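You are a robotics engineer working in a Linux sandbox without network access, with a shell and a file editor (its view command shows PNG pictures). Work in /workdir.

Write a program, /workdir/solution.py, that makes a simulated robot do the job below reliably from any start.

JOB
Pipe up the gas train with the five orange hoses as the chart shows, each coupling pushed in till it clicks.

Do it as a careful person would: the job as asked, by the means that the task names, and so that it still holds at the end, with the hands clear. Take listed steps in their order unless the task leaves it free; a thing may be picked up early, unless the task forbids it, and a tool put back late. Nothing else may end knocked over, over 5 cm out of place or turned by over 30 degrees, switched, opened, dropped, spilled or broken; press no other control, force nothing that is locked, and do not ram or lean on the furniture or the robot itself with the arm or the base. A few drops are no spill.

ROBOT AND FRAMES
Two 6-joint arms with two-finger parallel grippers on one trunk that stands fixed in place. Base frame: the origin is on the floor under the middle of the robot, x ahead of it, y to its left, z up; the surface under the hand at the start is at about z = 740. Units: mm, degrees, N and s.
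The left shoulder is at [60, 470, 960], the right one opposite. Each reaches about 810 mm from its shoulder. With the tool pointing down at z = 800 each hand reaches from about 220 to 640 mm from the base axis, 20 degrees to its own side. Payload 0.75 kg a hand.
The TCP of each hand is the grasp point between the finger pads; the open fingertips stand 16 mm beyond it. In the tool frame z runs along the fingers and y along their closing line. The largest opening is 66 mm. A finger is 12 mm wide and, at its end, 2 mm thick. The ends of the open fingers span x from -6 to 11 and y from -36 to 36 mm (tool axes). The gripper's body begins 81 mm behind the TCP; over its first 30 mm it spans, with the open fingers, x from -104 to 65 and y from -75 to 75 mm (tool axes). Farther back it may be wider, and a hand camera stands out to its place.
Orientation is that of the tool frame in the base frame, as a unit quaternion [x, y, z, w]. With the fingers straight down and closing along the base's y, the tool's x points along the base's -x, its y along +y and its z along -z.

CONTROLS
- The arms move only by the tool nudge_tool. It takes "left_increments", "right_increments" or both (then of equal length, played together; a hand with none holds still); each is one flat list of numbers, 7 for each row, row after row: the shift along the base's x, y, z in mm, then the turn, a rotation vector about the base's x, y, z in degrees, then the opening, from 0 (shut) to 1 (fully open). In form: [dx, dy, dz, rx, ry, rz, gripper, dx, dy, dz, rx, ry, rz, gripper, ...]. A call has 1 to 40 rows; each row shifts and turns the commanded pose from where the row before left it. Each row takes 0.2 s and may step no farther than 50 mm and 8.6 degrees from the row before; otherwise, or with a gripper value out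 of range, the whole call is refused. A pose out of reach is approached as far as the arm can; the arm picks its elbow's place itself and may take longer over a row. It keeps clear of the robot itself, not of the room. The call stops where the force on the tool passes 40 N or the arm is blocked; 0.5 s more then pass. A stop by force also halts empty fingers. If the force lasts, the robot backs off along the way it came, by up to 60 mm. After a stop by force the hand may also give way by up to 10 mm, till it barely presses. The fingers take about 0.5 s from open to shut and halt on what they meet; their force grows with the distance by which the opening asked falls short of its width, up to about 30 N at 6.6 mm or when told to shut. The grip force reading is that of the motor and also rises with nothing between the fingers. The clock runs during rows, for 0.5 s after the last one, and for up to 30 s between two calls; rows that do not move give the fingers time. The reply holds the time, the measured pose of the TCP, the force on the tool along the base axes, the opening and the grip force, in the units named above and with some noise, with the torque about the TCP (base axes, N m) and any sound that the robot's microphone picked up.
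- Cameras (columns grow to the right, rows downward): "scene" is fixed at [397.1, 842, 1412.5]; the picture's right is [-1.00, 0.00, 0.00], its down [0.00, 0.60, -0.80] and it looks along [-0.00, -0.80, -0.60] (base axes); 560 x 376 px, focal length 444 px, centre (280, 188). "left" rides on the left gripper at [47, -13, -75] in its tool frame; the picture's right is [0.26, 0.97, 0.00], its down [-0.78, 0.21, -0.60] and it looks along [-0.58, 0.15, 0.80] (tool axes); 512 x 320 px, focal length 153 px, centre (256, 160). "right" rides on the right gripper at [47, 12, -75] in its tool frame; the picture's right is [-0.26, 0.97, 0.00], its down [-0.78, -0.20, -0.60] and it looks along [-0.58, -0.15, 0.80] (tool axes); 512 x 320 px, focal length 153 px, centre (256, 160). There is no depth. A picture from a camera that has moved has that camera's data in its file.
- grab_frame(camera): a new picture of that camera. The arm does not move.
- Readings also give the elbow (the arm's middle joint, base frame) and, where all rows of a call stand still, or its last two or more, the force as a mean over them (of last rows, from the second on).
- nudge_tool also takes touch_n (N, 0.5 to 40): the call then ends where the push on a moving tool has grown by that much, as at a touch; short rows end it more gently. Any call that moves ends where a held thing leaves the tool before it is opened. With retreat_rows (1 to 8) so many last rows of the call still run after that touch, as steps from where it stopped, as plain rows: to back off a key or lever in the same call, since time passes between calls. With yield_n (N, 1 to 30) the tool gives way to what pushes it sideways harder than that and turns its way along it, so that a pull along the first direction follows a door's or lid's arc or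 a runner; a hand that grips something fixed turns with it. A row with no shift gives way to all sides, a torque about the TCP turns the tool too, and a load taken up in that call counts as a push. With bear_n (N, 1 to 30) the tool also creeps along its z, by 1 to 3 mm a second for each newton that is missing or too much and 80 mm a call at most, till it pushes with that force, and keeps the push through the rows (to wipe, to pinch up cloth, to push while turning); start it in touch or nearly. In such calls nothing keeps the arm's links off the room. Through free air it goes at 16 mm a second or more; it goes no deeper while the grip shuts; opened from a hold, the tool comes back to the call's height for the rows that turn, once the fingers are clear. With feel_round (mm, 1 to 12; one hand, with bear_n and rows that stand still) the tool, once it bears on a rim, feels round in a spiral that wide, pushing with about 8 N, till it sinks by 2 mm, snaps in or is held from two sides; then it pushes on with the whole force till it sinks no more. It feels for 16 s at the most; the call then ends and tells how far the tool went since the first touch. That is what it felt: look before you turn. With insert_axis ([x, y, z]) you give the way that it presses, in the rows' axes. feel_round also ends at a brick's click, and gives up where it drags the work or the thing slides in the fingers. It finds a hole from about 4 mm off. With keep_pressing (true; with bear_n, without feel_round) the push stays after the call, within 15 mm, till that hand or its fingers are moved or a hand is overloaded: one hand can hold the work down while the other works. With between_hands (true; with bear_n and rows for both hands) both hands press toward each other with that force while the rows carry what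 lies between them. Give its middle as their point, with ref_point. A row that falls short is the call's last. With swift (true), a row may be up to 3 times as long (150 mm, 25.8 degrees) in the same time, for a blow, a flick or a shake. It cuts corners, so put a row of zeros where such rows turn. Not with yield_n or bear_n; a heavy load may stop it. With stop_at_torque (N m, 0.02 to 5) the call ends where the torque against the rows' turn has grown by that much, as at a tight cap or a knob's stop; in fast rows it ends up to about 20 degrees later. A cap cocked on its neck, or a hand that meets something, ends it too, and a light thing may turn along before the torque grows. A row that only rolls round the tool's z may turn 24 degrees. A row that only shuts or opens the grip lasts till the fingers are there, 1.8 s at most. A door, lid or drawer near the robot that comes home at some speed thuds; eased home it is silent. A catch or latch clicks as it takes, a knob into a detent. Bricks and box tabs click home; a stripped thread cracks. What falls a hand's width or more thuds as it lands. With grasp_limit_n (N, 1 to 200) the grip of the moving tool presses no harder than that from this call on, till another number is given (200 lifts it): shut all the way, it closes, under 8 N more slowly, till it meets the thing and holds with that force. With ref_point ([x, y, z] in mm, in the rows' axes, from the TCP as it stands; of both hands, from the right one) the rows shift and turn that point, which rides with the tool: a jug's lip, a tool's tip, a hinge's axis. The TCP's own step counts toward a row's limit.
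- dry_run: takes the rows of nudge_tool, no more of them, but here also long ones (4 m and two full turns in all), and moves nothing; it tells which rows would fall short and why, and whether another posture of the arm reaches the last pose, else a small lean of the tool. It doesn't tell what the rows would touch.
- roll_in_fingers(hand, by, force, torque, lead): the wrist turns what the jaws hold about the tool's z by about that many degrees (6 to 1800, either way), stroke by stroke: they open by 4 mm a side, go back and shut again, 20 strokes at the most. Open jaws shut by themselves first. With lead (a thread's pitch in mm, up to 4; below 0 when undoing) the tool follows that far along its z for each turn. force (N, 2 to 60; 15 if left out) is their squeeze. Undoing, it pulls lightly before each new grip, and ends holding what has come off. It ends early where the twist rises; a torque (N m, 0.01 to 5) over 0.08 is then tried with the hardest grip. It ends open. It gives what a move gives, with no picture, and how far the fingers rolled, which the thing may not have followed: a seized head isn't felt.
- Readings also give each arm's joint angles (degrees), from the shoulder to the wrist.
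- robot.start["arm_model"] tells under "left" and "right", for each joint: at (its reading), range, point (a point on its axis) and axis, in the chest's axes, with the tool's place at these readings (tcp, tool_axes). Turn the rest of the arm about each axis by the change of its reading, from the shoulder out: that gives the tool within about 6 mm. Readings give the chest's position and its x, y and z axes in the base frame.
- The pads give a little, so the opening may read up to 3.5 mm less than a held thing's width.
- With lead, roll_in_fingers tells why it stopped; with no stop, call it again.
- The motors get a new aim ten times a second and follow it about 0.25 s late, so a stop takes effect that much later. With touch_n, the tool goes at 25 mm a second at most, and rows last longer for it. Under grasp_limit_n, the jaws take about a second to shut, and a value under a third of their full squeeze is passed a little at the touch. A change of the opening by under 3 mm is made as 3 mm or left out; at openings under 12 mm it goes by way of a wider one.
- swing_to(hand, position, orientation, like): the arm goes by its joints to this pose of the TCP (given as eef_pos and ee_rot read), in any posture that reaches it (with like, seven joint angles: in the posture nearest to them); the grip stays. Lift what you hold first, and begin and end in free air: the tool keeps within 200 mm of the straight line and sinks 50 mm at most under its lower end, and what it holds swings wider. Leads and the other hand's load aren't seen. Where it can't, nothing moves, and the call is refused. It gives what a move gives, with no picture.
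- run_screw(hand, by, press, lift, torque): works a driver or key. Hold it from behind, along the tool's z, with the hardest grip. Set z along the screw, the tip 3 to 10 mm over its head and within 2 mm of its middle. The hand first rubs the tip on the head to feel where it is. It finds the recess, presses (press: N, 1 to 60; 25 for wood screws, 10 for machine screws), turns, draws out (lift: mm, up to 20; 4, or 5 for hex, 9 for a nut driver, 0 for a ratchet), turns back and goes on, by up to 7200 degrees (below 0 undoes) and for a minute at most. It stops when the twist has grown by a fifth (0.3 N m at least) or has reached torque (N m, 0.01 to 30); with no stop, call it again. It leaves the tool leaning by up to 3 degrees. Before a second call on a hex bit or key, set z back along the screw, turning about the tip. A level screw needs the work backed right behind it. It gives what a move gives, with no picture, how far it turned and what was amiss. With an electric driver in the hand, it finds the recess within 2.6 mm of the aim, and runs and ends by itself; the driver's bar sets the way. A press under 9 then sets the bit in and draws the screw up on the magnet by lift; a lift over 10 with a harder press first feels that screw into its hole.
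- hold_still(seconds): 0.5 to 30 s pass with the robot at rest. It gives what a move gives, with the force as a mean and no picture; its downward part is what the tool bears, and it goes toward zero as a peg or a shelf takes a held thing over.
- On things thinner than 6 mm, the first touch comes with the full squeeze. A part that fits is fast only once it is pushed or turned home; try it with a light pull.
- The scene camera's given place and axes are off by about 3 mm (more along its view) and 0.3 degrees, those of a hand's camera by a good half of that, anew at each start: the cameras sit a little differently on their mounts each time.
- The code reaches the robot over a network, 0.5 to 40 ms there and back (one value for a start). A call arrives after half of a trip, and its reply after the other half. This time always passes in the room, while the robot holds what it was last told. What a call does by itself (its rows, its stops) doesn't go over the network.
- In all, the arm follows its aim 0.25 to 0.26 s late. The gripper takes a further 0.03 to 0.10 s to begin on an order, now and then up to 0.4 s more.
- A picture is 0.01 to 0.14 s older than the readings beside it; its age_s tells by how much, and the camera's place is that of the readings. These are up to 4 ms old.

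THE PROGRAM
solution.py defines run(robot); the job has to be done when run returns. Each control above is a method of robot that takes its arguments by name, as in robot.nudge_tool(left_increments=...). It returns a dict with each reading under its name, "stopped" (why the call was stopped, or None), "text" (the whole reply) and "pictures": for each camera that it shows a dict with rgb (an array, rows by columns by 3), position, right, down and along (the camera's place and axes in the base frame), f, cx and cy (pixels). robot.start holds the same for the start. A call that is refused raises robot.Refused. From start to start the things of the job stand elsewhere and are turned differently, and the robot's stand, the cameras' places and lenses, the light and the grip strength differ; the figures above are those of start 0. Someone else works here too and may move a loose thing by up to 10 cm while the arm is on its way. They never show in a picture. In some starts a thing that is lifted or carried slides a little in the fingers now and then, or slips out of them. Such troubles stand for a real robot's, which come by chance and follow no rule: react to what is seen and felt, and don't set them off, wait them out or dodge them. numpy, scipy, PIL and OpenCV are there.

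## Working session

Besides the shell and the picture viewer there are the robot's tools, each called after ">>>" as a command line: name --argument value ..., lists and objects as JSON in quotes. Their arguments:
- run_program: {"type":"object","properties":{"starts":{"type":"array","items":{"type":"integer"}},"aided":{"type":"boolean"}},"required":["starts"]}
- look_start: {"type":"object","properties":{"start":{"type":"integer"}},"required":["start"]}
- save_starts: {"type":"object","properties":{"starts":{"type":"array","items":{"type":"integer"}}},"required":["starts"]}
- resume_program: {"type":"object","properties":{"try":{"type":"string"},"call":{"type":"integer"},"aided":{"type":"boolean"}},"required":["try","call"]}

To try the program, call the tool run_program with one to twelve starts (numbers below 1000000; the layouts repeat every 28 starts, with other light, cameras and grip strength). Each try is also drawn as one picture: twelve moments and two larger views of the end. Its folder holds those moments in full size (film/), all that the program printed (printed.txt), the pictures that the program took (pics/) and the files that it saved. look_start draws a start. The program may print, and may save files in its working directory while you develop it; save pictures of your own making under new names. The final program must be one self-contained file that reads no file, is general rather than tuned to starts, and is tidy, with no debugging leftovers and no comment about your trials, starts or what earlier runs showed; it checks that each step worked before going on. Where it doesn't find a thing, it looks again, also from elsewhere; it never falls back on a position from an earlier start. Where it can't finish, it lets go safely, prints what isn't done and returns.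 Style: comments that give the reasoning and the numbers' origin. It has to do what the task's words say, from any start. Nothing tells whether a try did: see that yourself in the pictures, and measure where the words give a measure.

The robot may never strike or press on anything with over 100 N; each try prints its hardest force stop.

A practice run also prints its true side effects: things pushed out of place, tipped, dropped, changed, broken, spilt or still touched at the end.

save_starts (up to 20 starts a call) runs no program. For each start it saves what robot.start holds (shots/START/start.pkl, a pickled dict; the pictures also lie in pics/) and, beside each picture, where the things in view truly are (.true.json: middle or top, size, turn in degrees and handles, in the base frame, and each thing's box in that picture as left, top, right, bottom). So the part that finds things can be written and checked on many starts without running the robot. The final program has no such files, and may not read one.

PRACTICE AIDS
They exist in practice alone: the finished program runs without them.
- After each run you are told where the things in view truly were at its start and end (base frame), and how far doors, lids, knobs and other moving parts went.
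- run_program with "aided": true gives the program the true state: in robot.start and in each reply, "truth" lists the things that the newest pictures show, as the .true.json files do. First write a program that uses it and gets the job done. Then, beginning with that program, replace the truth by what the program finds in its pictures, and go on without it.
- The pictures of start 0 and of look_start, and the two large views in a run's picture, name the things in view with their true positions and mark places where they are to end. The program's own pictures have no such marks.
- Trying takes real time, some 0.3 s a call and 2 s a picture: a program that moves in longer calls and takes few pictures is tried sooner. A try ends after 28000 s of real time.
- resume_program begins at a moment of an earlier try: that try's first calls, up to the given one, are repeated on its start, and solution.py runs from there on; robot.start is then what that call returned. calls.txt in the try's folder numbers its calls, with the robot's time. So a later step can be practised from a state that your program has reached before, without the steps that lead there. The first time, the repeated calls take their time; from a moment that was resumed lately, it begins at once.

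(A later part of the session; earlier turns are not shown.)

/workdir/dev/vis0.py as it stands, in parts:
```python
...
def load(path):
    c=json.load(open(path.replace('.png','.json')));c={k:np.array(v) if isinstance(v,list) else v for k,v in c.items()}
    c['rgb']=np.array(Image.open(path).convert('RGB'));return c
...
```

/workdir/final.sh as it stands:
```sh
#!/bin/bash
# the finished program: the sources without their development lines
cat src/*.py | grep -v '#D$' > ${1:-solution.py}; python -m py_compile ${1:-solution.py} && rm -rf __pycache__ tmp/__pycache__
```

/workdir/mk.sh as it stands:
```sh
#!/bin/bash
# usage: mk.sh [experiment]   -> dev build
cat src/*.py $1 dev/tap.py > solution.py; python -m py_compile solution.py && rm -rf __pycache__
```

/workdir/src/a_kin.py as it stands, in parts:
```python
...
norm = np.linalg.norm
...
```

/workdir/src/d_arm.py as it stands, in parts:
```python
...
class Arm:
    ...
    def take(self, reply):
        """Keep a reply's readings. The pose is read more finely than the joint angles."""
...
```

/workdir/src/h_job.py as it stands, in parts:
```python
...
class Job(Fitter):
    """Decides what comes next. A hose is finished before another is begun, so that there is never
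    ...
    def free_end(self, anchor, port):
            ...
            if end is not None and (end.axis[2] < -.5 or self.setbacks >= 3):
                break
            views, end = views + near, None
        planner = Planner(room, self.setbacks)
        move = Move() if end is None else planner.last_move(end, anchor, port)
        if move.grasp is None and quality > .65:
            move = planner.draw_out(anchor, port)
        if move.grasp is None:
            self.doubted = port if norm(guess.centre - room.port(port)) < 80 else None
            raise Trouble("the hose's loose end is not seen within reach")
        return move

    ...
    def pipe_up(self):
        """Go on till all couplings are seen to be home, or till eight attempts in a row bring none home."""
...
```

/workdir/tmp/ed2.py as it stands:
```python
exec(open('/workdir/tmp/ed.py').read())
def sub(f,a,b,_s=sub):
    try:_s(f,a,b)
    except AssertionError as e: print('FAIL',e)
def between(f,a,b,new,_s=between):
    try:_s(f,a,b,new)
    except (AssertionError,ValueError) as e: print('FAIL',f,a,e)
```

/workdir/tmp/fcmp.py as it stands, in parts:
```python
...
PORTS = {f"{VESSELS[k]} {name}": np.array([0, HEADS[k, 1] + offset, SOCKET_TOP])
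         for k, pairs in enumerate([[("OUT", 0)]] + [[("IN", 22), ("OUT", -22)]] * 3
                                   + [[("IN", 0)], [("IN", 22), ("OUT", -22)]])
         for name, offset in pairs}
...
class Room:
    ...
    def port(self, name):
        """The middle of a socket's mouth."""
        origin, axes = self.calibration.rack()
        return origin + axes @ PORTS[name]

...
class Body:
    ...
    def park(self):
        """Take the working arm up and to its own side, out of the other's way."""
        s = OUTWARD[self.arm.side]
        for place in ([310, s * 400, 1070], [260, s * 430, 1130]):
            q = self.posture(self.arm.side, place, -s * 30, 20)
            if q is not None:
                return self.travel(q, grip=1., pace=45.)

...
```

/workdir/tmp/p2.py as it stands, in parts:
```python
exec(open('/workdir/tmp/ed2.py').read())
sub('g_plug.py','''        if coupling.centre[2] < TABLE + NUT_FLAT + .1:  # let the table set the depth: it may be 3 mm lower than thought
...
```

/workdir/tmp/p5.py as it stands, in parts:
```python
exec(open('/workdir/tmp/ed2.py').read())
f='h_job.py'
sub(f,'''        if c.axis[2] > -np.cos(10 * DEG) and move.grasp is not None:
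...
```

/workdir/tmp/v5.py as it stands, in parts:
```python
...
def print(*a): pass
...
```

>>> resume_program --try "032_start18161" --call 401 --aided true

```text
start 18161: the program crashed; ended at 692 s after 113 calls; force stops 0; side effects: none; picture: runs/034_start18161/film.png
truly, at the start (base frame, mm): gas hose middle [231.0, 246.0, 744.0]; hose coupling middle [221.0, 427.0, 747.0], turned 3.0 degrees; hose coupling middle [237.0, 65.0, 747.0], turned -177.0 degrees; gas hose middle [265.0, -69.0, 744.0]; hose coupling middle [277.0, 113.0, 747.0], turned -4.0 degrees; hose coupling middle [251.0, -250.0, 747.0], turned 176.0 degrees; gas hose middle [347.0, 230.0, 744.0]; hose coupling middle [362.0, 410.0, 747.0], turned -5.0 degrees; hose coupling middle [329.0, 49.0, 747.0], turned 175.0 degrees; gas hose middle [347.0, 4.0, 744.0]; hose coupling middle [369.0, 184.0, 747.0], turned -8.0 degrees; hose coupling middle [321.0, -175.0, 747.0], turned 172.0 degrees; gas hose middle [418.0, 219.0, 744.0]; hose coupling middle [449.0, 398.0, 747.0], turned -10.0 degrees; hose coupling middle [384.0, 40.0, 747.0], turned 170.0 degrees; hose chart middle [715.0, 119.0, 913.0], turned -85.0 degrees
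truly, at the end (base frame, mm): gas hose middle [492.0, 127.0, 961.0]; hose coupling middle [504.0, 25.0, 877.0], turned 119.0 degrees; hose coupling middle [505.0, 210.0, 877.0], turned 109.0 degrees; gas hose middle [504.0, -185.0, 971.0]; hose coupling middle [506.0, -249.0, 877.0], turned 47.0 degrees; hose coupling middle [504.0, -113.0, 877.0], turned 76.0 degrees; gas hose middle [504.0, 177.0, 968.0]; hose coupling middle [504.0, 255.0, 877.0], turned 176.0 degrees; hose coupling middle [505.0, 96.0, 877.0], turned 119.0 degrees; gas hose middle [497.0, -114.0, 964.0]; hose coupling middle [505.0, -19.0, 877.0], turned 49.0 degrees; hose coupling middle [504.0, -205.0, 877.0], turned 61.0 degrees; gas hose middle [507.0, 245.0, 960.0]; hose coupling middle [504.0, 348.0, 877.0], turned 138.0 degrees; hose coupling middle [505.0, 140.0, 877.0], turned 129.0 degrees; yellow tray middle [350.0, -505.0, 757.0], turned -90.0 degrees
Traceback (most recent call last):
  File "solution.py", line 2168, in run
    _pk.dump(LOG, open('log.pkl', 'wb')); _bi.print('real %.0f s, %d calls' % (_tm.time() - t, tap.n))
    ~~~~~~~~^^^^^^^^^^^^^^^^^^^^^^^^^^^^
AttributeError: Can't get local object 'run.<locals>.<lambda>'
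```

```bash
cd /workdir && grep -E 'moved|STOP|REFUSED|MOVE|closed|Looking|SEATED|not done' runs/034_start18161/out.txt | cut -c1-260
cat > dev/e31.py <<'E'

def run(robot):
    start = robot.start; robot.start = _pk.load(open('/workdir/shots/0/start.pkl', 'rb'))
    job = Job(robot); robot.start = start
    r = robot.hold_still(seconds=.5)
    for a in job.arms.values(): a.take(r); a.aim = a.read.copy()
    job.room.plugged = set(PORTS) - {'WASHER OUT'}; job.home = set(job.room.plugged); job.latched = set(job.home)
    job.setbacks = 1
    job.pipe_up(); job.park()
    print('not done', [p for p in PORTS if p not in job.home])
E
./mk.sh dev/e31.py
```

```text
[402] STOP left None ["left hand out of reach, approached as far as the arm can: row 1 (row 1: the arm would meet the robot's body; short by 10.0 mm and 0.0 degrees)"] [ -3.3 -11.4  -6.6]
[403] moved False False
[415] MOVE WASHER OUT  left cost 8.1 [237.9  66.9 746.7] [ 0.1 -1.  -0. ] 138 [ -60.5   35.5  100.4  -16.3   44.6 -143.5]
[430]    closed 14.4 [ 5.7  1.  13.6] slant 82.0
[454] SEATED WASHER OUT True -0.2 0
[467] MOVE DRYER IN  left cost 0.8 [386.6 374.2 761.8] [-0.2  0.3 -0.9] None [ -46.8   36.6  128.2   78.2   60.7 -139.1]
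[476]    closed 12.8 [9.1 0.9 6.6] slant 60.2
[498] SEATED DRYER IN True -0.1 0
[514] not done []
```

>>> resume_program --try "031_start7062" --call 727 --aided true

```text
start 7062: the program ran to its end; ended at 1296 s after 193 calls; force stops 0; side effects: none; picture: runs/035_start7062/film.png
truly, at the start (base frame, mm): gas hose middle [294.0, 294.0, 744.0]; hose coupling middle [351.0, 466.0, 747.0], turned -19.0 degrees; hose coupling middle [235.0, 122.0, 747.0], turned 161.0 degrees; gas hose middle [338.0, 31.0, 744.0]; hose coupling middle [372.0, 209.0, 747.0], turned -15.0 degrees; hose coupling middle [320.0, -149.0, 747.0], turned 177.0 degrees; gas hose middle [320.0, 127.0, 744.0]; hose coupling middle [343.0, 308.0, 747.0], turned -10.0 degrees; hose coupling middle [304.0, -54.0, 747.0], turned 176.0 degrees; gas hose middle [368.0, -63.0, 744.0]; hose coupling middle [361.0, 119.0, 747.0], turned -2.0 degrees; hose coupling middle [396.0, -242.0, 747.0], turned -166.0 degrees; gas hose middle [426.0, 77.0, 744.0]; hose coupling middle [385.0, 254.0, 747.0], turned 16.0 degrees; hose coupling middle [450.0, -103.0, 747.0], turned -174.0 degrees; hose chart middle [665.0, 141.0, 913.0], turned -94.0 degrees
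truly, at the end (base frame, mm): gas hose middle [505.0, 172.0, 968.0]; hose coupling middle [505.0, 255.0, 877.0], turned 57.0 degrees; hose coupling middle [505.0, 96.0, 877.0], turned 14.0 degrees; gas hose middle [485.0, 108.0, 968.0]; hose coupling middle [498.0, 207.0, 886.0], turned 104.0 degrees; hose coupling middle [505.0, 25.0, 877.0], turned 100.0 degrees; gas hose middle [494.0, 238.0, 958.0]; hose coupling middle [505.0, 140.0, 877.0], turned 57.0 degrees; gas hose middle [505.0, -180.0, 971.0]; hose coupling middle [505.0, -113.0, 877.0], turned 139.0 degrees; hose coupling middle [505.0, -250.0, 877.0], turned 131.0 degrees; gas hose middle [508.0, -115.0, 965.0]; hose coupling middle [505.0, -19.0, 877.0], turned 52.0 degrees; hose coupling middle [505.0, -205.0, 877.0], turned 51.0 degrees; yellow tray middle [350.0, -505.0, 757.0], turned -90.0 degrees; sealing ring middle [285.0, 620.0, 746.0], turned -90.0 degrees
real 186 s, 193 calls
```

```bash
cd /workdir && grep -v -E 'refind|^\[[0-9]+\] rack' runs/035_start7062/out.txt | cut -c1-220 | head -90
```

```text
[28] traced q 0.47 4 [ 635.4 -102.6  849.9] [ 0.6 -0.7 -0.3] dist 182 az -44
[28]       true end [505.0, -113.0, 877.0] seen-true [130.4  10.4 -27.1] tilt true 1 seen 70
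[34] traced q 0.38 7 [524.9 -92.5 850.2] [ 0.3  0.3 -0.9] dist 117 az -80
[36]    close 1 [523.7 -92.3 848.7] [ 0.4  0.3 -0.9] 0.16 0.00
[36]       true end [505.0, -113.0, 877.0] seen-true [ 19.9  20.5 -26.8] tilt true 1 seen 27
[36] Looking again: the hose's loose end is not seen within reach
[45] traced q 0.41 4 [360.8 168.6 870.4] [ 0.5  0.7 -0.5] dist 204 az 134
[52]    close 2 [358.6 168.9 869.2] [ 0.4  0.7 -0.5] 0.27 0.00
[52]       true end [494.0, 206.0, 884.0] seen-true [-133.2  -37.4  -13.6] tilt true 34 seen 60
[63] traced q 0.31 10 [ 476.8 -176.6  857.6] [ 0.5 -0.5 -0.7] dist 201 az -98
[69]    close 1 [ 476.9 -175.5  859.3] [ 0.6 -0.6 -0.6] 0.17 0.00
[69]       true end [505.0, -205.0, 877.0] seen-true [-28.2  28.4 -19.4] tilt true 1 seen 46
[69] Looking again: the hose's loose end is not seen within reach
[80] traced q 0.34 4 [ 541.7 -119.8  861.4] [ 0.9 -0.2 -0.5] dist 149 az -75
[80]       true end [505.0, -113.0, 877.0] seen-true [ 36.7  -6.8 -15.6] tilt true 1 seen 63
[88] traced q 0.23 8 [ 304.4 -113.8  855.4] [-0.7 -0.2 -0.7] dist 241 az -145
[95]    close 2 [ 302.3 -111.9  856.2] [-0.8 -0.3 -0.6] 0.25 0.00
[95]       true end [505.0, -113.0, 877.0] seen-true [-200.6   -0.8  -21.6] tilt true 1 seen 46
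[95] Looking again: the hose's loose end is not seen within reach
[106] traced q 0.34 4 [ 531.  -107.1  869.3] [ 0.6  0.1 -0.8] dist 135 az -77
[106]       true end [505.0, -113.0, 877.0] seen-true [26.   5.9 -7.7] tilt true 1 seen 39
[112] traced q 0.28 7 [ 409.1 -113.2  845.8] [ 0.7 -0.3 -0.6] dist 166 az -124
[119]    close 2 [ 410.5 -111.7  843.7] [ 0.7 -0.3 -0.7] 0.24 0.00
[119]       true end [505.0, -113.0, 877.0] seen-true [-95.9  -0.2 -31.2] tilt true 1 seen 50
[119] Looking again: the hose's loose end is not seen within reach
[130] traced q 0.46 4 [605.  -95.3 827.9] [-0.2  0.2 -1. ] dist 158 az -49
[130]       true end [505.0, -113.0, 877.0] seen-true [100.   17.7 -49.1] tilt true 1 seen 18
[136] traced q 0.32 7 [ 321.2 -148.   859.8] [ 0.  -0.8 -0.6] dist 249 az -136
[143]    close 2 [ 318.  -148.4  859.9] [ 0.3 -0.7 -0.7] 0.30 0.00
[143]       true end [505.0, -113.0, 877.0] seen-true [-183.8  -35.   -17.2] tilt true 1 seen 52
[143] Looking again: the hose's loose end is not seen within reach
[154] traced q 0.41 4 [368.1 116.  858.5] [ 0.4  0.8 -0.4] dist 162 az 145
[161]    close 2 [366.6 115.4 858.9] [ 0.3  0.9 -0.3] 0.26 0.00
[161]       true end [505.0, 96.0, 877.0] seen-true [-136.9   20.   -18.5] tilt true 1 seen 65
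[172] traced q 0.38 10 [327.5  11.7 840.4] [-0.4  0.2 -0.9] dist 174 az -176
[176]    close 2 [329.5  13.3 838.9] [-0.3  0.1 -0.9] 0.18 0.00
[176]       true end [505.0, 25.0, 877.0] seen-true [-177.5  -13.3  -36.6] tilt true 0 seen 28
[176] Looking again: the hose's loose end is not seen within reach
[184] traced q 0.35 4 [ 541.  -113.1  868.6] [ 0.9 -0.1 -0.5] dist 143 az -74
[184]       true end [505.0, -113.0, 877.0] seen-true [36.  -0.1 -8.4] tilt true 1 seen 59
[190] traced q 0.33 7 [522.5   5.8 855.9] [ 0.6  0.6 -0.5] dist 28 az -41
[192]    close 1 [523.4   4.8 858.8] [ 0.7  0.7 -0.2] 0.36 0.00
[192]       true end [505.0, 25.0, 877.0] seen-true [ 17.5 -19.2 -21.1] tilt true 0 seen 61
[192] Looking again: the hose's loose end is not seen within reach
[193] not done ['WASHER OUT']
```

View /workdir/runs/035_start7062/film.png

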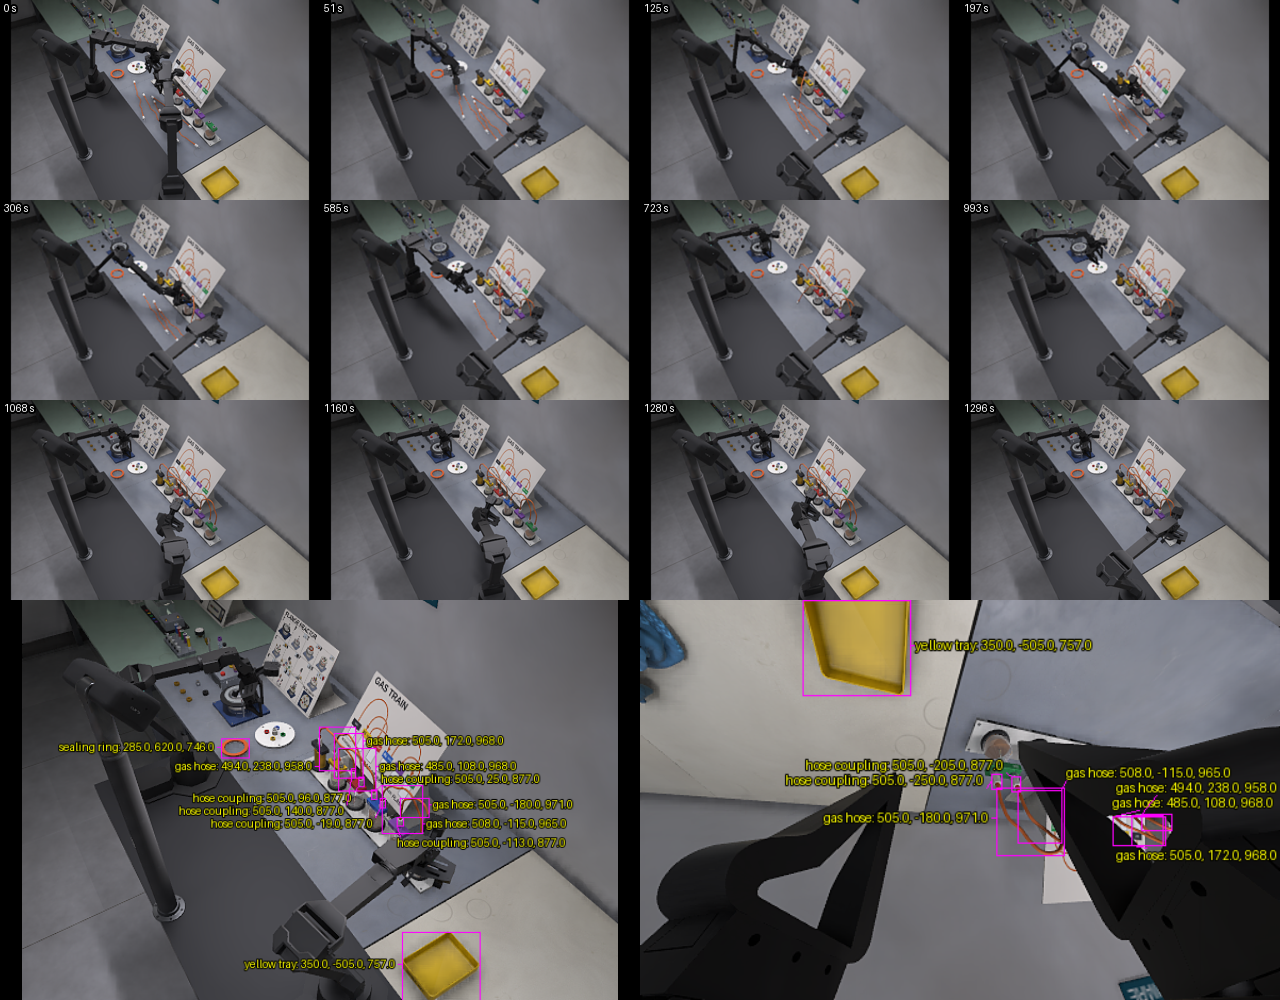

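```bash
cd /workdir && cat > tmp/p3.py <<'E'
exec(open('/workdir/tmp/ed2.py').read())
sub('h_job.py','''            self.doubted = port if norm(guess.centre - room.port(port)) < 80 else None
''','''            self.doubted = port  # an end that is nowhere else may be stuck there
''')
E
python tmp/p3.py; grep -n 'doubted' src/*.py | cut -c1-150; ./mk.sh dev/e31.py
```

```text
src/g_plug.py:16:        self.doubted = None  # a port in which a mishap may have left a coupling
src/g_plug.py:260:                self.doubted = None
src/g_plug.py:266:                self.doubted = port
src/g_plug.py:274:        self.doubted = move.port
src/h_job.py:98:            self.doubted = port  # an end that is nowhere else may be stuck there
src/h_job.py:108:        self.doubted = None
src/h_job.py:114:            self.doubted = port  # it may well stay there, if this grasp fails
src/h_job.py:124:        if self.doubted:
src/h_job.py:125:            move = self.left_in(self.doubted)
```

>>> resume_program --try "031_start7062" --call 727 --aided true

```text
start 7062: the program ran to its end; ended at 1169 s after 121 calls; force stops 0; side effects: none; picture: runs/036_start7062/film.png
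truly, at the start (base frame, mm): gas hose middle [294.0, 294.0, 744.0]; hose coupling middle [351.0, 466.0, 747.0], turned -19.0 degrees; hose coupling middle [235.0, 122.0, 747.0], turned 161.0 degrees; gas hose middle [338.0, 31.0, 744.0]; hose coupling middle [372.0, 209.0, 747.0], turned -15.0 degrees; hose coupling middle [320.0, -149.0, 747.0], turned 177.0 degrees; gas hose middle [320.0, 127.0, 744.0]; hose coupling middle [343.0, 308.0, 747.0], turned -10.0 degrees; hose coupling middle [304.0, -54.0, 747.0], turned 176.0 degrees; gas hose middle [368.0, -63.0, 744.0]; hose coupling middle [361.0, 119.0, 747.0], turned -2.0 degrees; hose coupling middle [396.0, -242.0, 747.0], turned -166.0 degrees; gas hose middle [426.0, 77.0, 744.0]; hose coupling middle [385.0, 254.0, 747.0], turned 16.0 degrees; hose coupling middle [450.0, -103.0, 747.0], turned -174.0 degrees; hose chart middle [665.0, 141.0, 913.0], turned -94.0 degrees
truly, at the end (base frame, mm): gas hose middle [506.0, 172.0, 968.0]; hose coupling middle [505.0, 255.0, 877.0], turned 57.0 degrees; hose coupling middle [505.0, 96.0, 877.0], turned 14.0 degrees; gas hose middle [498.0, 120.0, 964.0]; hose coupling middle [504.0, 211.0, 877.0], turned 167.0 degrees; hose coupling middle [505.0, 25.0, 877.0], turned 100.0 degrees; gas hose middle [503.0, 240.0, 960.0]; hose coupling middle [505.0, 140.0, 877.0], turned 56.0 degrees; hose coupling middle [505.0, 347.0, 877.0], turned 77.0 degrees; gas hose middle [505.0, -180.0, 971.0]; hose coupling middle [505.0, -113.0, 877.0], turned 139.0 degrees; hose coupling middle [505.0, -250.0, 877.0], turned 131.0 degrees; gas hose middle [508.0, -115.0, 965.0]; hose coupling middle [505.0, -19.0, 877.0], turned 52.0 degrees; hose coupling middle [505.0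, -205.0, 877.0], turned 51.0 degrees; yellow tray middle [350.0, -505.0, 757.0], turned -90.0 degrees
real 151 s, 121 calls
```

```bash
cd /workdir && grep -E 'left in|MOVE|closed|Looking|SEATED|not done|STOP' runs/036_start7062/out.txt | cut -c1-200; mkdir -p bak_036 && cp src/*.py bak_036/ && ./final.sh && python tmp/lint.py solution.py | grep -v 'no doc'; wc -l solution.py; awk 'length>120' solution.py | wc -l; grep -n -E 'print\(|open\(|truth|note\(|pickle|#D' solution.py; grep -n -i -E '#.*(start [0-9]|trial|run [0-9]|earlier|tried|tries)' solution.py
```

```text
[36] Looking again: the hose's loose end is not seen within reach
[39] left in WASHER OUT None
[57] MOVE WASHER OUT  left cost 0.7 [354.3 174.5 761.3] [-0.3  0.3 -0.9] None [ -65.    37.8  108.    60.    55.1 -108. ]
[64]    closed 14.2 [ 7.3 -0.3  6.6] slant 58.6
[105] SEATED WASHER OUT True 0.3 0
[121] not done []
prints: [2069, 2066, 1876, 2054]
2069 solution.py
0
1876:                print("Letting go here:", trouble)
2054:                print("Looking again:", trouble)
2066:            print("Stopped:", trouble)
2069:            print("Not done:", port)
```

```bash
cd /workdir && sed -n '/^# -* *seeing/,$p' src/b_see.py | head -5; grep -v '#D$' src/b_see.py | sed -n '1,/^class Calibration/p' | head -230
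```

```text
# ---------------------------------------------------------------- the things of the job

# The rack, measured in the pictures. Its frame: y along the row of vessels, x away from the
# robot, origin on the floor under its middle.
TABLE, SOCKET_TOP, PITCH = 740., 866., 115.
TABLE_DEPTH = 345.  # from the rack to the table's front edge
HEAD_HALF, HEAD_BEVEL = np.array([16., 37., 9.1]), 2.5
RING_RADIUS, RING_HEIGHT, BORE_RADIUS = 9.35, 10., 3.5
VESSELS = ["NITROGEN", "WASHER", "TRAP", "DRYER", "BUBBLER", "FLASK"]  # from +y to -y
# Hue, its tolerance and the least saturation of each vessel's head; the first is black.
HEAD_COLOURS = [None, (49, 10, .55), (358, 11, .45), (218, 16, .5), (275, 22, .35), (138, 28, .35)]
HEADS = np.array([[0, (2.5 - k) * PITCH, SOCKET_TOP - RING_HEIGHT - HEAD_HALF[2]] for k in range(6)])
PORTS = {f"{VESSELS[k]} {name}": np.array([0, HEADS[k, 1] + offset, SOCKET_TOP])
         for k, pairs in enumerate([[("OUT", 0)]] + [[("IN", 22), ("OUT", -22)]] * 3
                                   + [[("IN", 0)], [("IN", 22), ("OUT", -22)]])
         for name, offset in pairs}
# The chart's five arrows, each from an outlet to an inlet.
PAIRS = [("NITROGEN OUT", "TRAP IN"), ("TRAP OUT", "WASHER IN"), ("WASHER OUT", "DRYER IN"),
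         ("DRYER OUT", "FLASK IN"), ("FLASK OUT", "BUBBLER IN")]

# A coupling, measured in close views. Its frame: origin in the middle of the white hex nut, z
# toward the stem's tip.
NUT_HALF, NUT_CORNER, NUT_FLAT, NUT_BEVEL = 11.1, 8.05, 7., .8
STEM_RADIUS, TIP = 3.3, 23.8
SLEEVE_LENGTH, SLEEVE_RADII, HOSE_RADIUS, HOSE_LENGTH = 11., (4.7, 3.9), 3.5, 320.
SPAN = HOSE_LENGTH + 2 * (SLEEVE_LENGTH + NUT_HALF)  # from nut to nut of a straight hose


# ---------------------------------------------------------------- pictures

def ramp(x, width):
    """A soft step from 0 to 1 around x = 0."""
    return np.clip(x / width + .5, 0, 1).astype(np.float32)


def balanced(rgb):
    """The picture without its camera's colour cast. Most of the room is grey, and on average
    shows with 2 per cent more red and blue than green."""
    pixels = cv2.resize(rgb, None, fx=.25, fy=.25, interpolation=cv2.INTER_AREA).reshape(-1, 3).astype(np.float32)
    pixels = np.vstack([pixels[(pixels.min(1) > 70) & (pixels.max(1) < 245)], np.ones(3)])
    gains = np.clip([1.02, 1, 1.02] / np.median(pixels / pixels[:, 1:2], 0), .85, 1.15)
    return (rgb * gains).astype(np.float32)


class View:
    """A picture with its camera's place (eye) and axes (right, down, along as columns)."""

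    def __init__(self, picture):
        self.image = balanced(picture["rgb"])
        self.size = np.array(self.image.shape[1::-1])
        self.focal, self.centre = picture["f"], np.array([picture["cx"], picture["cy"]])
        self.eye = np.array(picture["position"], float)
        self.axes = Rotation.from_matrix(np.c_[picture["right"], picture["down"], picture["along"]]).as_matrix()
        self.clear = np.ones(self.size[::-1], np.float32)  # where no finger is in the way
        smooth = cv2.GaussianBlur(self.image, (0, 0), .7) / 255
        hue, self.saturation, self.value = cv2.split(cv2.cvtColor(smooth, cv2.COLOR_RGB2HSV))
        self.red, self.pale = smooth[..., 0].copy(), smooth.min(2)
        # The hoses' hue is 19 degrees; the red head's and the yellow head's lie over 11 from that.
        self.orange = ramp(11 - abs(hue - 19), 3) * ramp(self.saturation - .45, .12) * (self.value > .08)
        self.heads = [ramp(.45 - self.value, .1) * ramp(.35 - self.saturation, .1)]
        for centre, spread, least in HEAD_COLOURS[1:]:
            self.heads.append(ramp(spread - abs((hue - centre + 180) % 360 - 180), 4)
                              * ramp(self.saturation - least, .12) * (self.value > .06))

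    def depth(self, points):
        return (points - self.eye) @ self.axes[:, 2]

    def project(self, points):
        local = (points - self.eye) @ self.axes
        return local[..., :2] / np.maximum(local[..., 2:], 1) * self.focal + self.centre

    def sees(self, points, border=3):
        """Whether points lie within the picture, and not behind a finger."""
        pixels = self.project(points)
        return ((self.depth(points) > 15) & (pixels > border).all(-1) & (pixels < self.size - border).all(-1)
                & (sample(self.clear, pixels) > .5))

    def ray(self, pixels):
        flat = (np.asarray(pixels) - self.centre) / self.focal
        return unit(np.concatenate([flat, np.ones_like(flat[..., :1])], -1) @ self.axes.T)


def sample(image, pixels):
    """Image values at pixels of any shape (..., 2); zero outside the picture."""
    flat = (pixels.reshape(-1, 2) - .5).astype(np.float32)
    count = len(flat)
    flat = np.resize(flat, (count // 1024 + 1, 1024, 2))
    values = cv2.remap(image, flat, None, cv2.INTER_LINEAR)
    return values.reshape((-1,) + image.shape[2:])[:count].reshape(pixels.shape[:-1] + image.shape[2:])


class Outline:
    """Points on a model's visible edges, each with its tangent, outward direction and kind."""

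    def __init__(self):
        self.parts = []

    def add(self, points, tangent, outward, kind, shown=True):
        points = np.atleast_2d(points)
        columns = [np.broadcast_to(c, (len(points), 3)) for c in (points, tangent, outward)]
        table = np.column_stack(columns + [np.full(len(points), kind)])
        self.parts.append(table[np.broadcast_to(shown, len(points))])

    def arrays(self):
        table = np.vstack(self.parts)
        return table[:, :3], table[:, 3:6], table[:, 6:9], table[:, 9].astype(int)


def fit_edges(views, model, origin, axes, pivot, prior, schedule, x=np.zeros(6)):
    """Shift and turn (about pivot) a model till its outline lies on the pictures' edges.

    Each outline point weighs all edges within reach of it, the nearer and stronger the more; the
    schedule narrows reach and tolerance (pixels) step by step. prior is the covariance of the six
    numbers sought. Returns them, their information matrix and each kind's share of found edges.
    """
    hold = np.linalg.inv(prior)
    for reach, tolerance in schedule:
        spin = turn(x[3:])
        at, frame = pivot + x[:3] + spin @ (origin - pivot), spin @ axes
        rows = [edge_candidates(view, model, at, frame, pivot + x[:3], reach, tolerance > 2) for view in views]
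        jac, offsets, strength, kinds = [np.concatenate(column) for column in zip(*rows)]
        step = np.zeros(6)
        for _ in range(6):
            weight = strength * np.exp(-.5 * ((offsets - (jac @ step)[:, None]) / tolerance)**2)
            total = weight.sum(1)
            target = (weight * offsets).sum(1) / (total + 1e-9)
            trust = total / (total + .15) / (3 * tolerance**2)  # neighbouring points err alike
            information = jac.T @ (jac * trust[:, None])
            step = np.linalg.solve(information + hold, jac.T @ (trust * target) - hold @ x)
        x = x + step
    return x, information, kinds, np.minimum(total, 1)


def edge_candidates(view, model, origin, axes, pivot, reach, coarse):
    """For each outline point: how it moves across its edge with the model, and the places and
    strengths of the picture's edges on the line across."""
    points, tangents, outward, kinds = model.outline((view.eye - origin) @ axes, coarse)
    points = origin + points @ axes.T
    shown = view.sees(points)
    points, tangents, outward, kinds = points[shown], tangents[shown] @ axes.T, outward[shown] @ axes.T, kinds[shown]
    pixels = view.project(points)
    along = unit(view.project(points + .1 * tangents) - pixels)
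    across = along[:, ::-1] * [-1, 1]
    across *= np.sign(((view.project(points + .1 * outward) - pixels) * across).sum(1))[:, None]
    offsets = np.arange(-reach - 2, reach + 2.1, .5)
    line = pixels[:, None] + offsets[:, None] * across[:, None]
    colour = sum(sample(view.image, line + s * along[:, None]) for s in (-.8, 0, .8)) / 3
    change = colour[:, 5:-3] - colour[:, 3:-5]
    contrast = norm(change, axis=2) / (colour[:, 4:-4].mean(2) + 25)
    before, after = np.roll(contrast, 1, 1), np.roll(contrast, -1, 1)
    peak = (contrast >= before) & (contrast > after)
    peak[:, [0, -1]] = False
    places = offsets[4:-4] + peak * .25 * (after - before) / np.maximum(2 * contrast - before - after, 1e-6)
    strength = peak * model.likely(view, kinds, line, change.sum(2)) * contrast**2 / (contrast**2 + model.FAINT**2)
    off_centre = (across * (pixels - view.centre)).sum(1) / view.focal
    normal = across @ view.axes[:, :2].T - np.outer(off_centre, view.axes[:, 2])
    normal *= (view.focal / view.depth(points))[:, None]
    return np.c_[normal, np.cross(points - pivot, normal)], places, strength, kinds


class RackModel:
    """The heads' outlines (kinds 0 to 5, by head) and the socket rings."""
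    RING_FOOT, BORE, RING = 10, 20, 21  # a ring's foot lies on head number kind - RING_FOOT
    FAINT = .12  # an edge with this change of colour per pixel counts half

    def __init__(self, plugged=()):
        self.plugged = plugged

    def outline(self, eye, coarse):
        """The edges that show from the eye. A coarse fit goes by the heads alone."""
        edges, inner = Outline(), HEAD_HALF - HEAD_BEVEL
        for k, centre in enumerate(HEADS):
            seen_from = eye - centre
            for axis, count in enumerate((5, 14, 4)):
                i, j = (axis + 1) % 3, (axis + 2) % 3
                for si, sj in ((1, 1), (1, -1), (-1, 1), (-1, -1)):
                    if (seen_from[i] * si > HEAD_HALF[i]) == (seen_from[j] * sj > HEAD_HALF[j]):
                        continue  # an edge is on the outline where just one of its faces shows
                    p = np.zeros((count, 3))
                    p[:, axis] = np.linspace(-1, 1, count) * (HEAD_HALF[axis] - 3.5)
                    p[:, i], p[:, j] = si * inner[i], sj * inner[j]
                    out = unit(np.cross(np.eye(3)[axis], p - seen_from))
                    out *= np.sign(out[:, i] * si + out[:, j] * sj)[:, None]
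                    edges.add(centre + p + out * HEAD_BEVEL, np.eye(3)[axis], out, k)
        angles = np.arange(16) * np.pi / 8
        radial = np.c_[np.cos(angles), np.sin(angles), 0 * angles]
        tangent = np.cross(UP, radial)
        for name, centre in ({} if coarse else PORTS).items():
            seen_from = eye - centre
            toward = level(seen_from)
            front, free = radial @ toward, name not in self.plugged
            edges.add(centre + radial * BORE_RADIUS, tangent, radial, self.BORE,
                      free and seen_from[2] > .2 * norm(seen_from))
            edges.add(centre + radial * RING_RADIUS - UP * RING_HEIGHT, tangent, radial,
                      self.RING_FOOT + VESSELS.index(name.split()[0]), (front > .2) & (seen_from[2] > 0))
            edges.add(centre + radial * (RING_RADIUS - .3) - UP * .3, tangent, radial, self.RING,
                      (front < -.1) & (free and seen_from[2] > 0))
            sine = min(RING_RADIUS / norm(seen_from[:2]), 1)
            for s in (1, -1):
                out = s * np.cross(UP, toward) * np.sqrt(1 - sine**2) + toward * sine
                edges.add(centre + out * RING_RADIUS - np.outer([.25, .45, .65, .85], UP) * RING_HEIGHT,
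                          UP, out, self.RING)
        arrays = edges.arrays()
        shown = ~self.hidden(eye, arrays[0])
        return [a[shown] for a in arrays]

    @staticmethod
    def hidden(eye, points):
        """Which points have a head or a ring between them and the eye."""
        sight = eye - points
        sight[abs(sight) < 1e-6] = 1e-6
        near, far = [(HEADS[:, None] + s * (HEAD_HALF - 1) - points) / sight for s in (-1, 1)]
        enter, leave = np.minimum(near, far).max(2), np.maximum(near, far).min(2)
        by_head = ((leave > enter) & (enter > 0) & (enter < 1)).any(0)
        off = points[:, :2] - np.array(list(PORTS.values()))[:, None, :2]
        length = (sight[:, :2]**2).sum(1)
        nearest = -(off * sight[:, :2]).sum(2) / length
        passing = ((off + nearest[..., None] * sight[:, :2])**2).sum(2)
        half = np.sqrt(np.maximum((RING_RADIUS + .7)**2 - passing, 0) / length)
        low, high = np.sort([(z - points[:, 2]) / sight[:, 2] for z in (SOCKET_TOP - RING_HEIGHT, SOCKET_TOP + .7)], 0)
        enter, leave = np.maximum(nearest - half, low), np.minimum(nearest + half, high)
        return by_head | ((leave > enter) & (enter > 0) & (norm(off, axis=2) > RING_RADIUS + 1)).any(0)

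    def likely(self, view, kinds, line, brightening):
        """A head's edge has its colour on one side only; black, and a bore, are the darker side."""
        colour = np.zeros(line.shape[:2])
        for k, mask in enumerate(view.heads):
            rows = (kinds == k) | (kinds == self.RING_FOOT + k)
```

```bash
cd /workdir && ./final.sh >/dev/null 2>&1; wc -l solution.py && python tmp/lint.py solution.py | grep -v 'no doc'; python -c "
for s in [40001,40002,40003]: print(s, s%28)
for lay in [17,6,10,15,26,27,0,3,8,13,20,23]:
    base=50000+lay*997
    s=base+((lay-base)%28)
    print(lay,s,s%28)
"; grep -n "print(" solution.py
```

```text
2069 solution.py
prints: [2069, 2066, 1876, 2054]
40001 17
40002 18
40003 19
17 66965 17
6 56006 6
10 59986 10
15 64975 15
26 75934 26
27 76943 27
0 50008 0
3 53007 3
8 57996 8
13 62985 13
20 69964 20
23 72935 23
1876:                print("Letting go here:", trouble)
2054:                print("Looking again:", trouble)
2066:            print("Stopped:", trouble)
2069:            print("Not done:", port)
```

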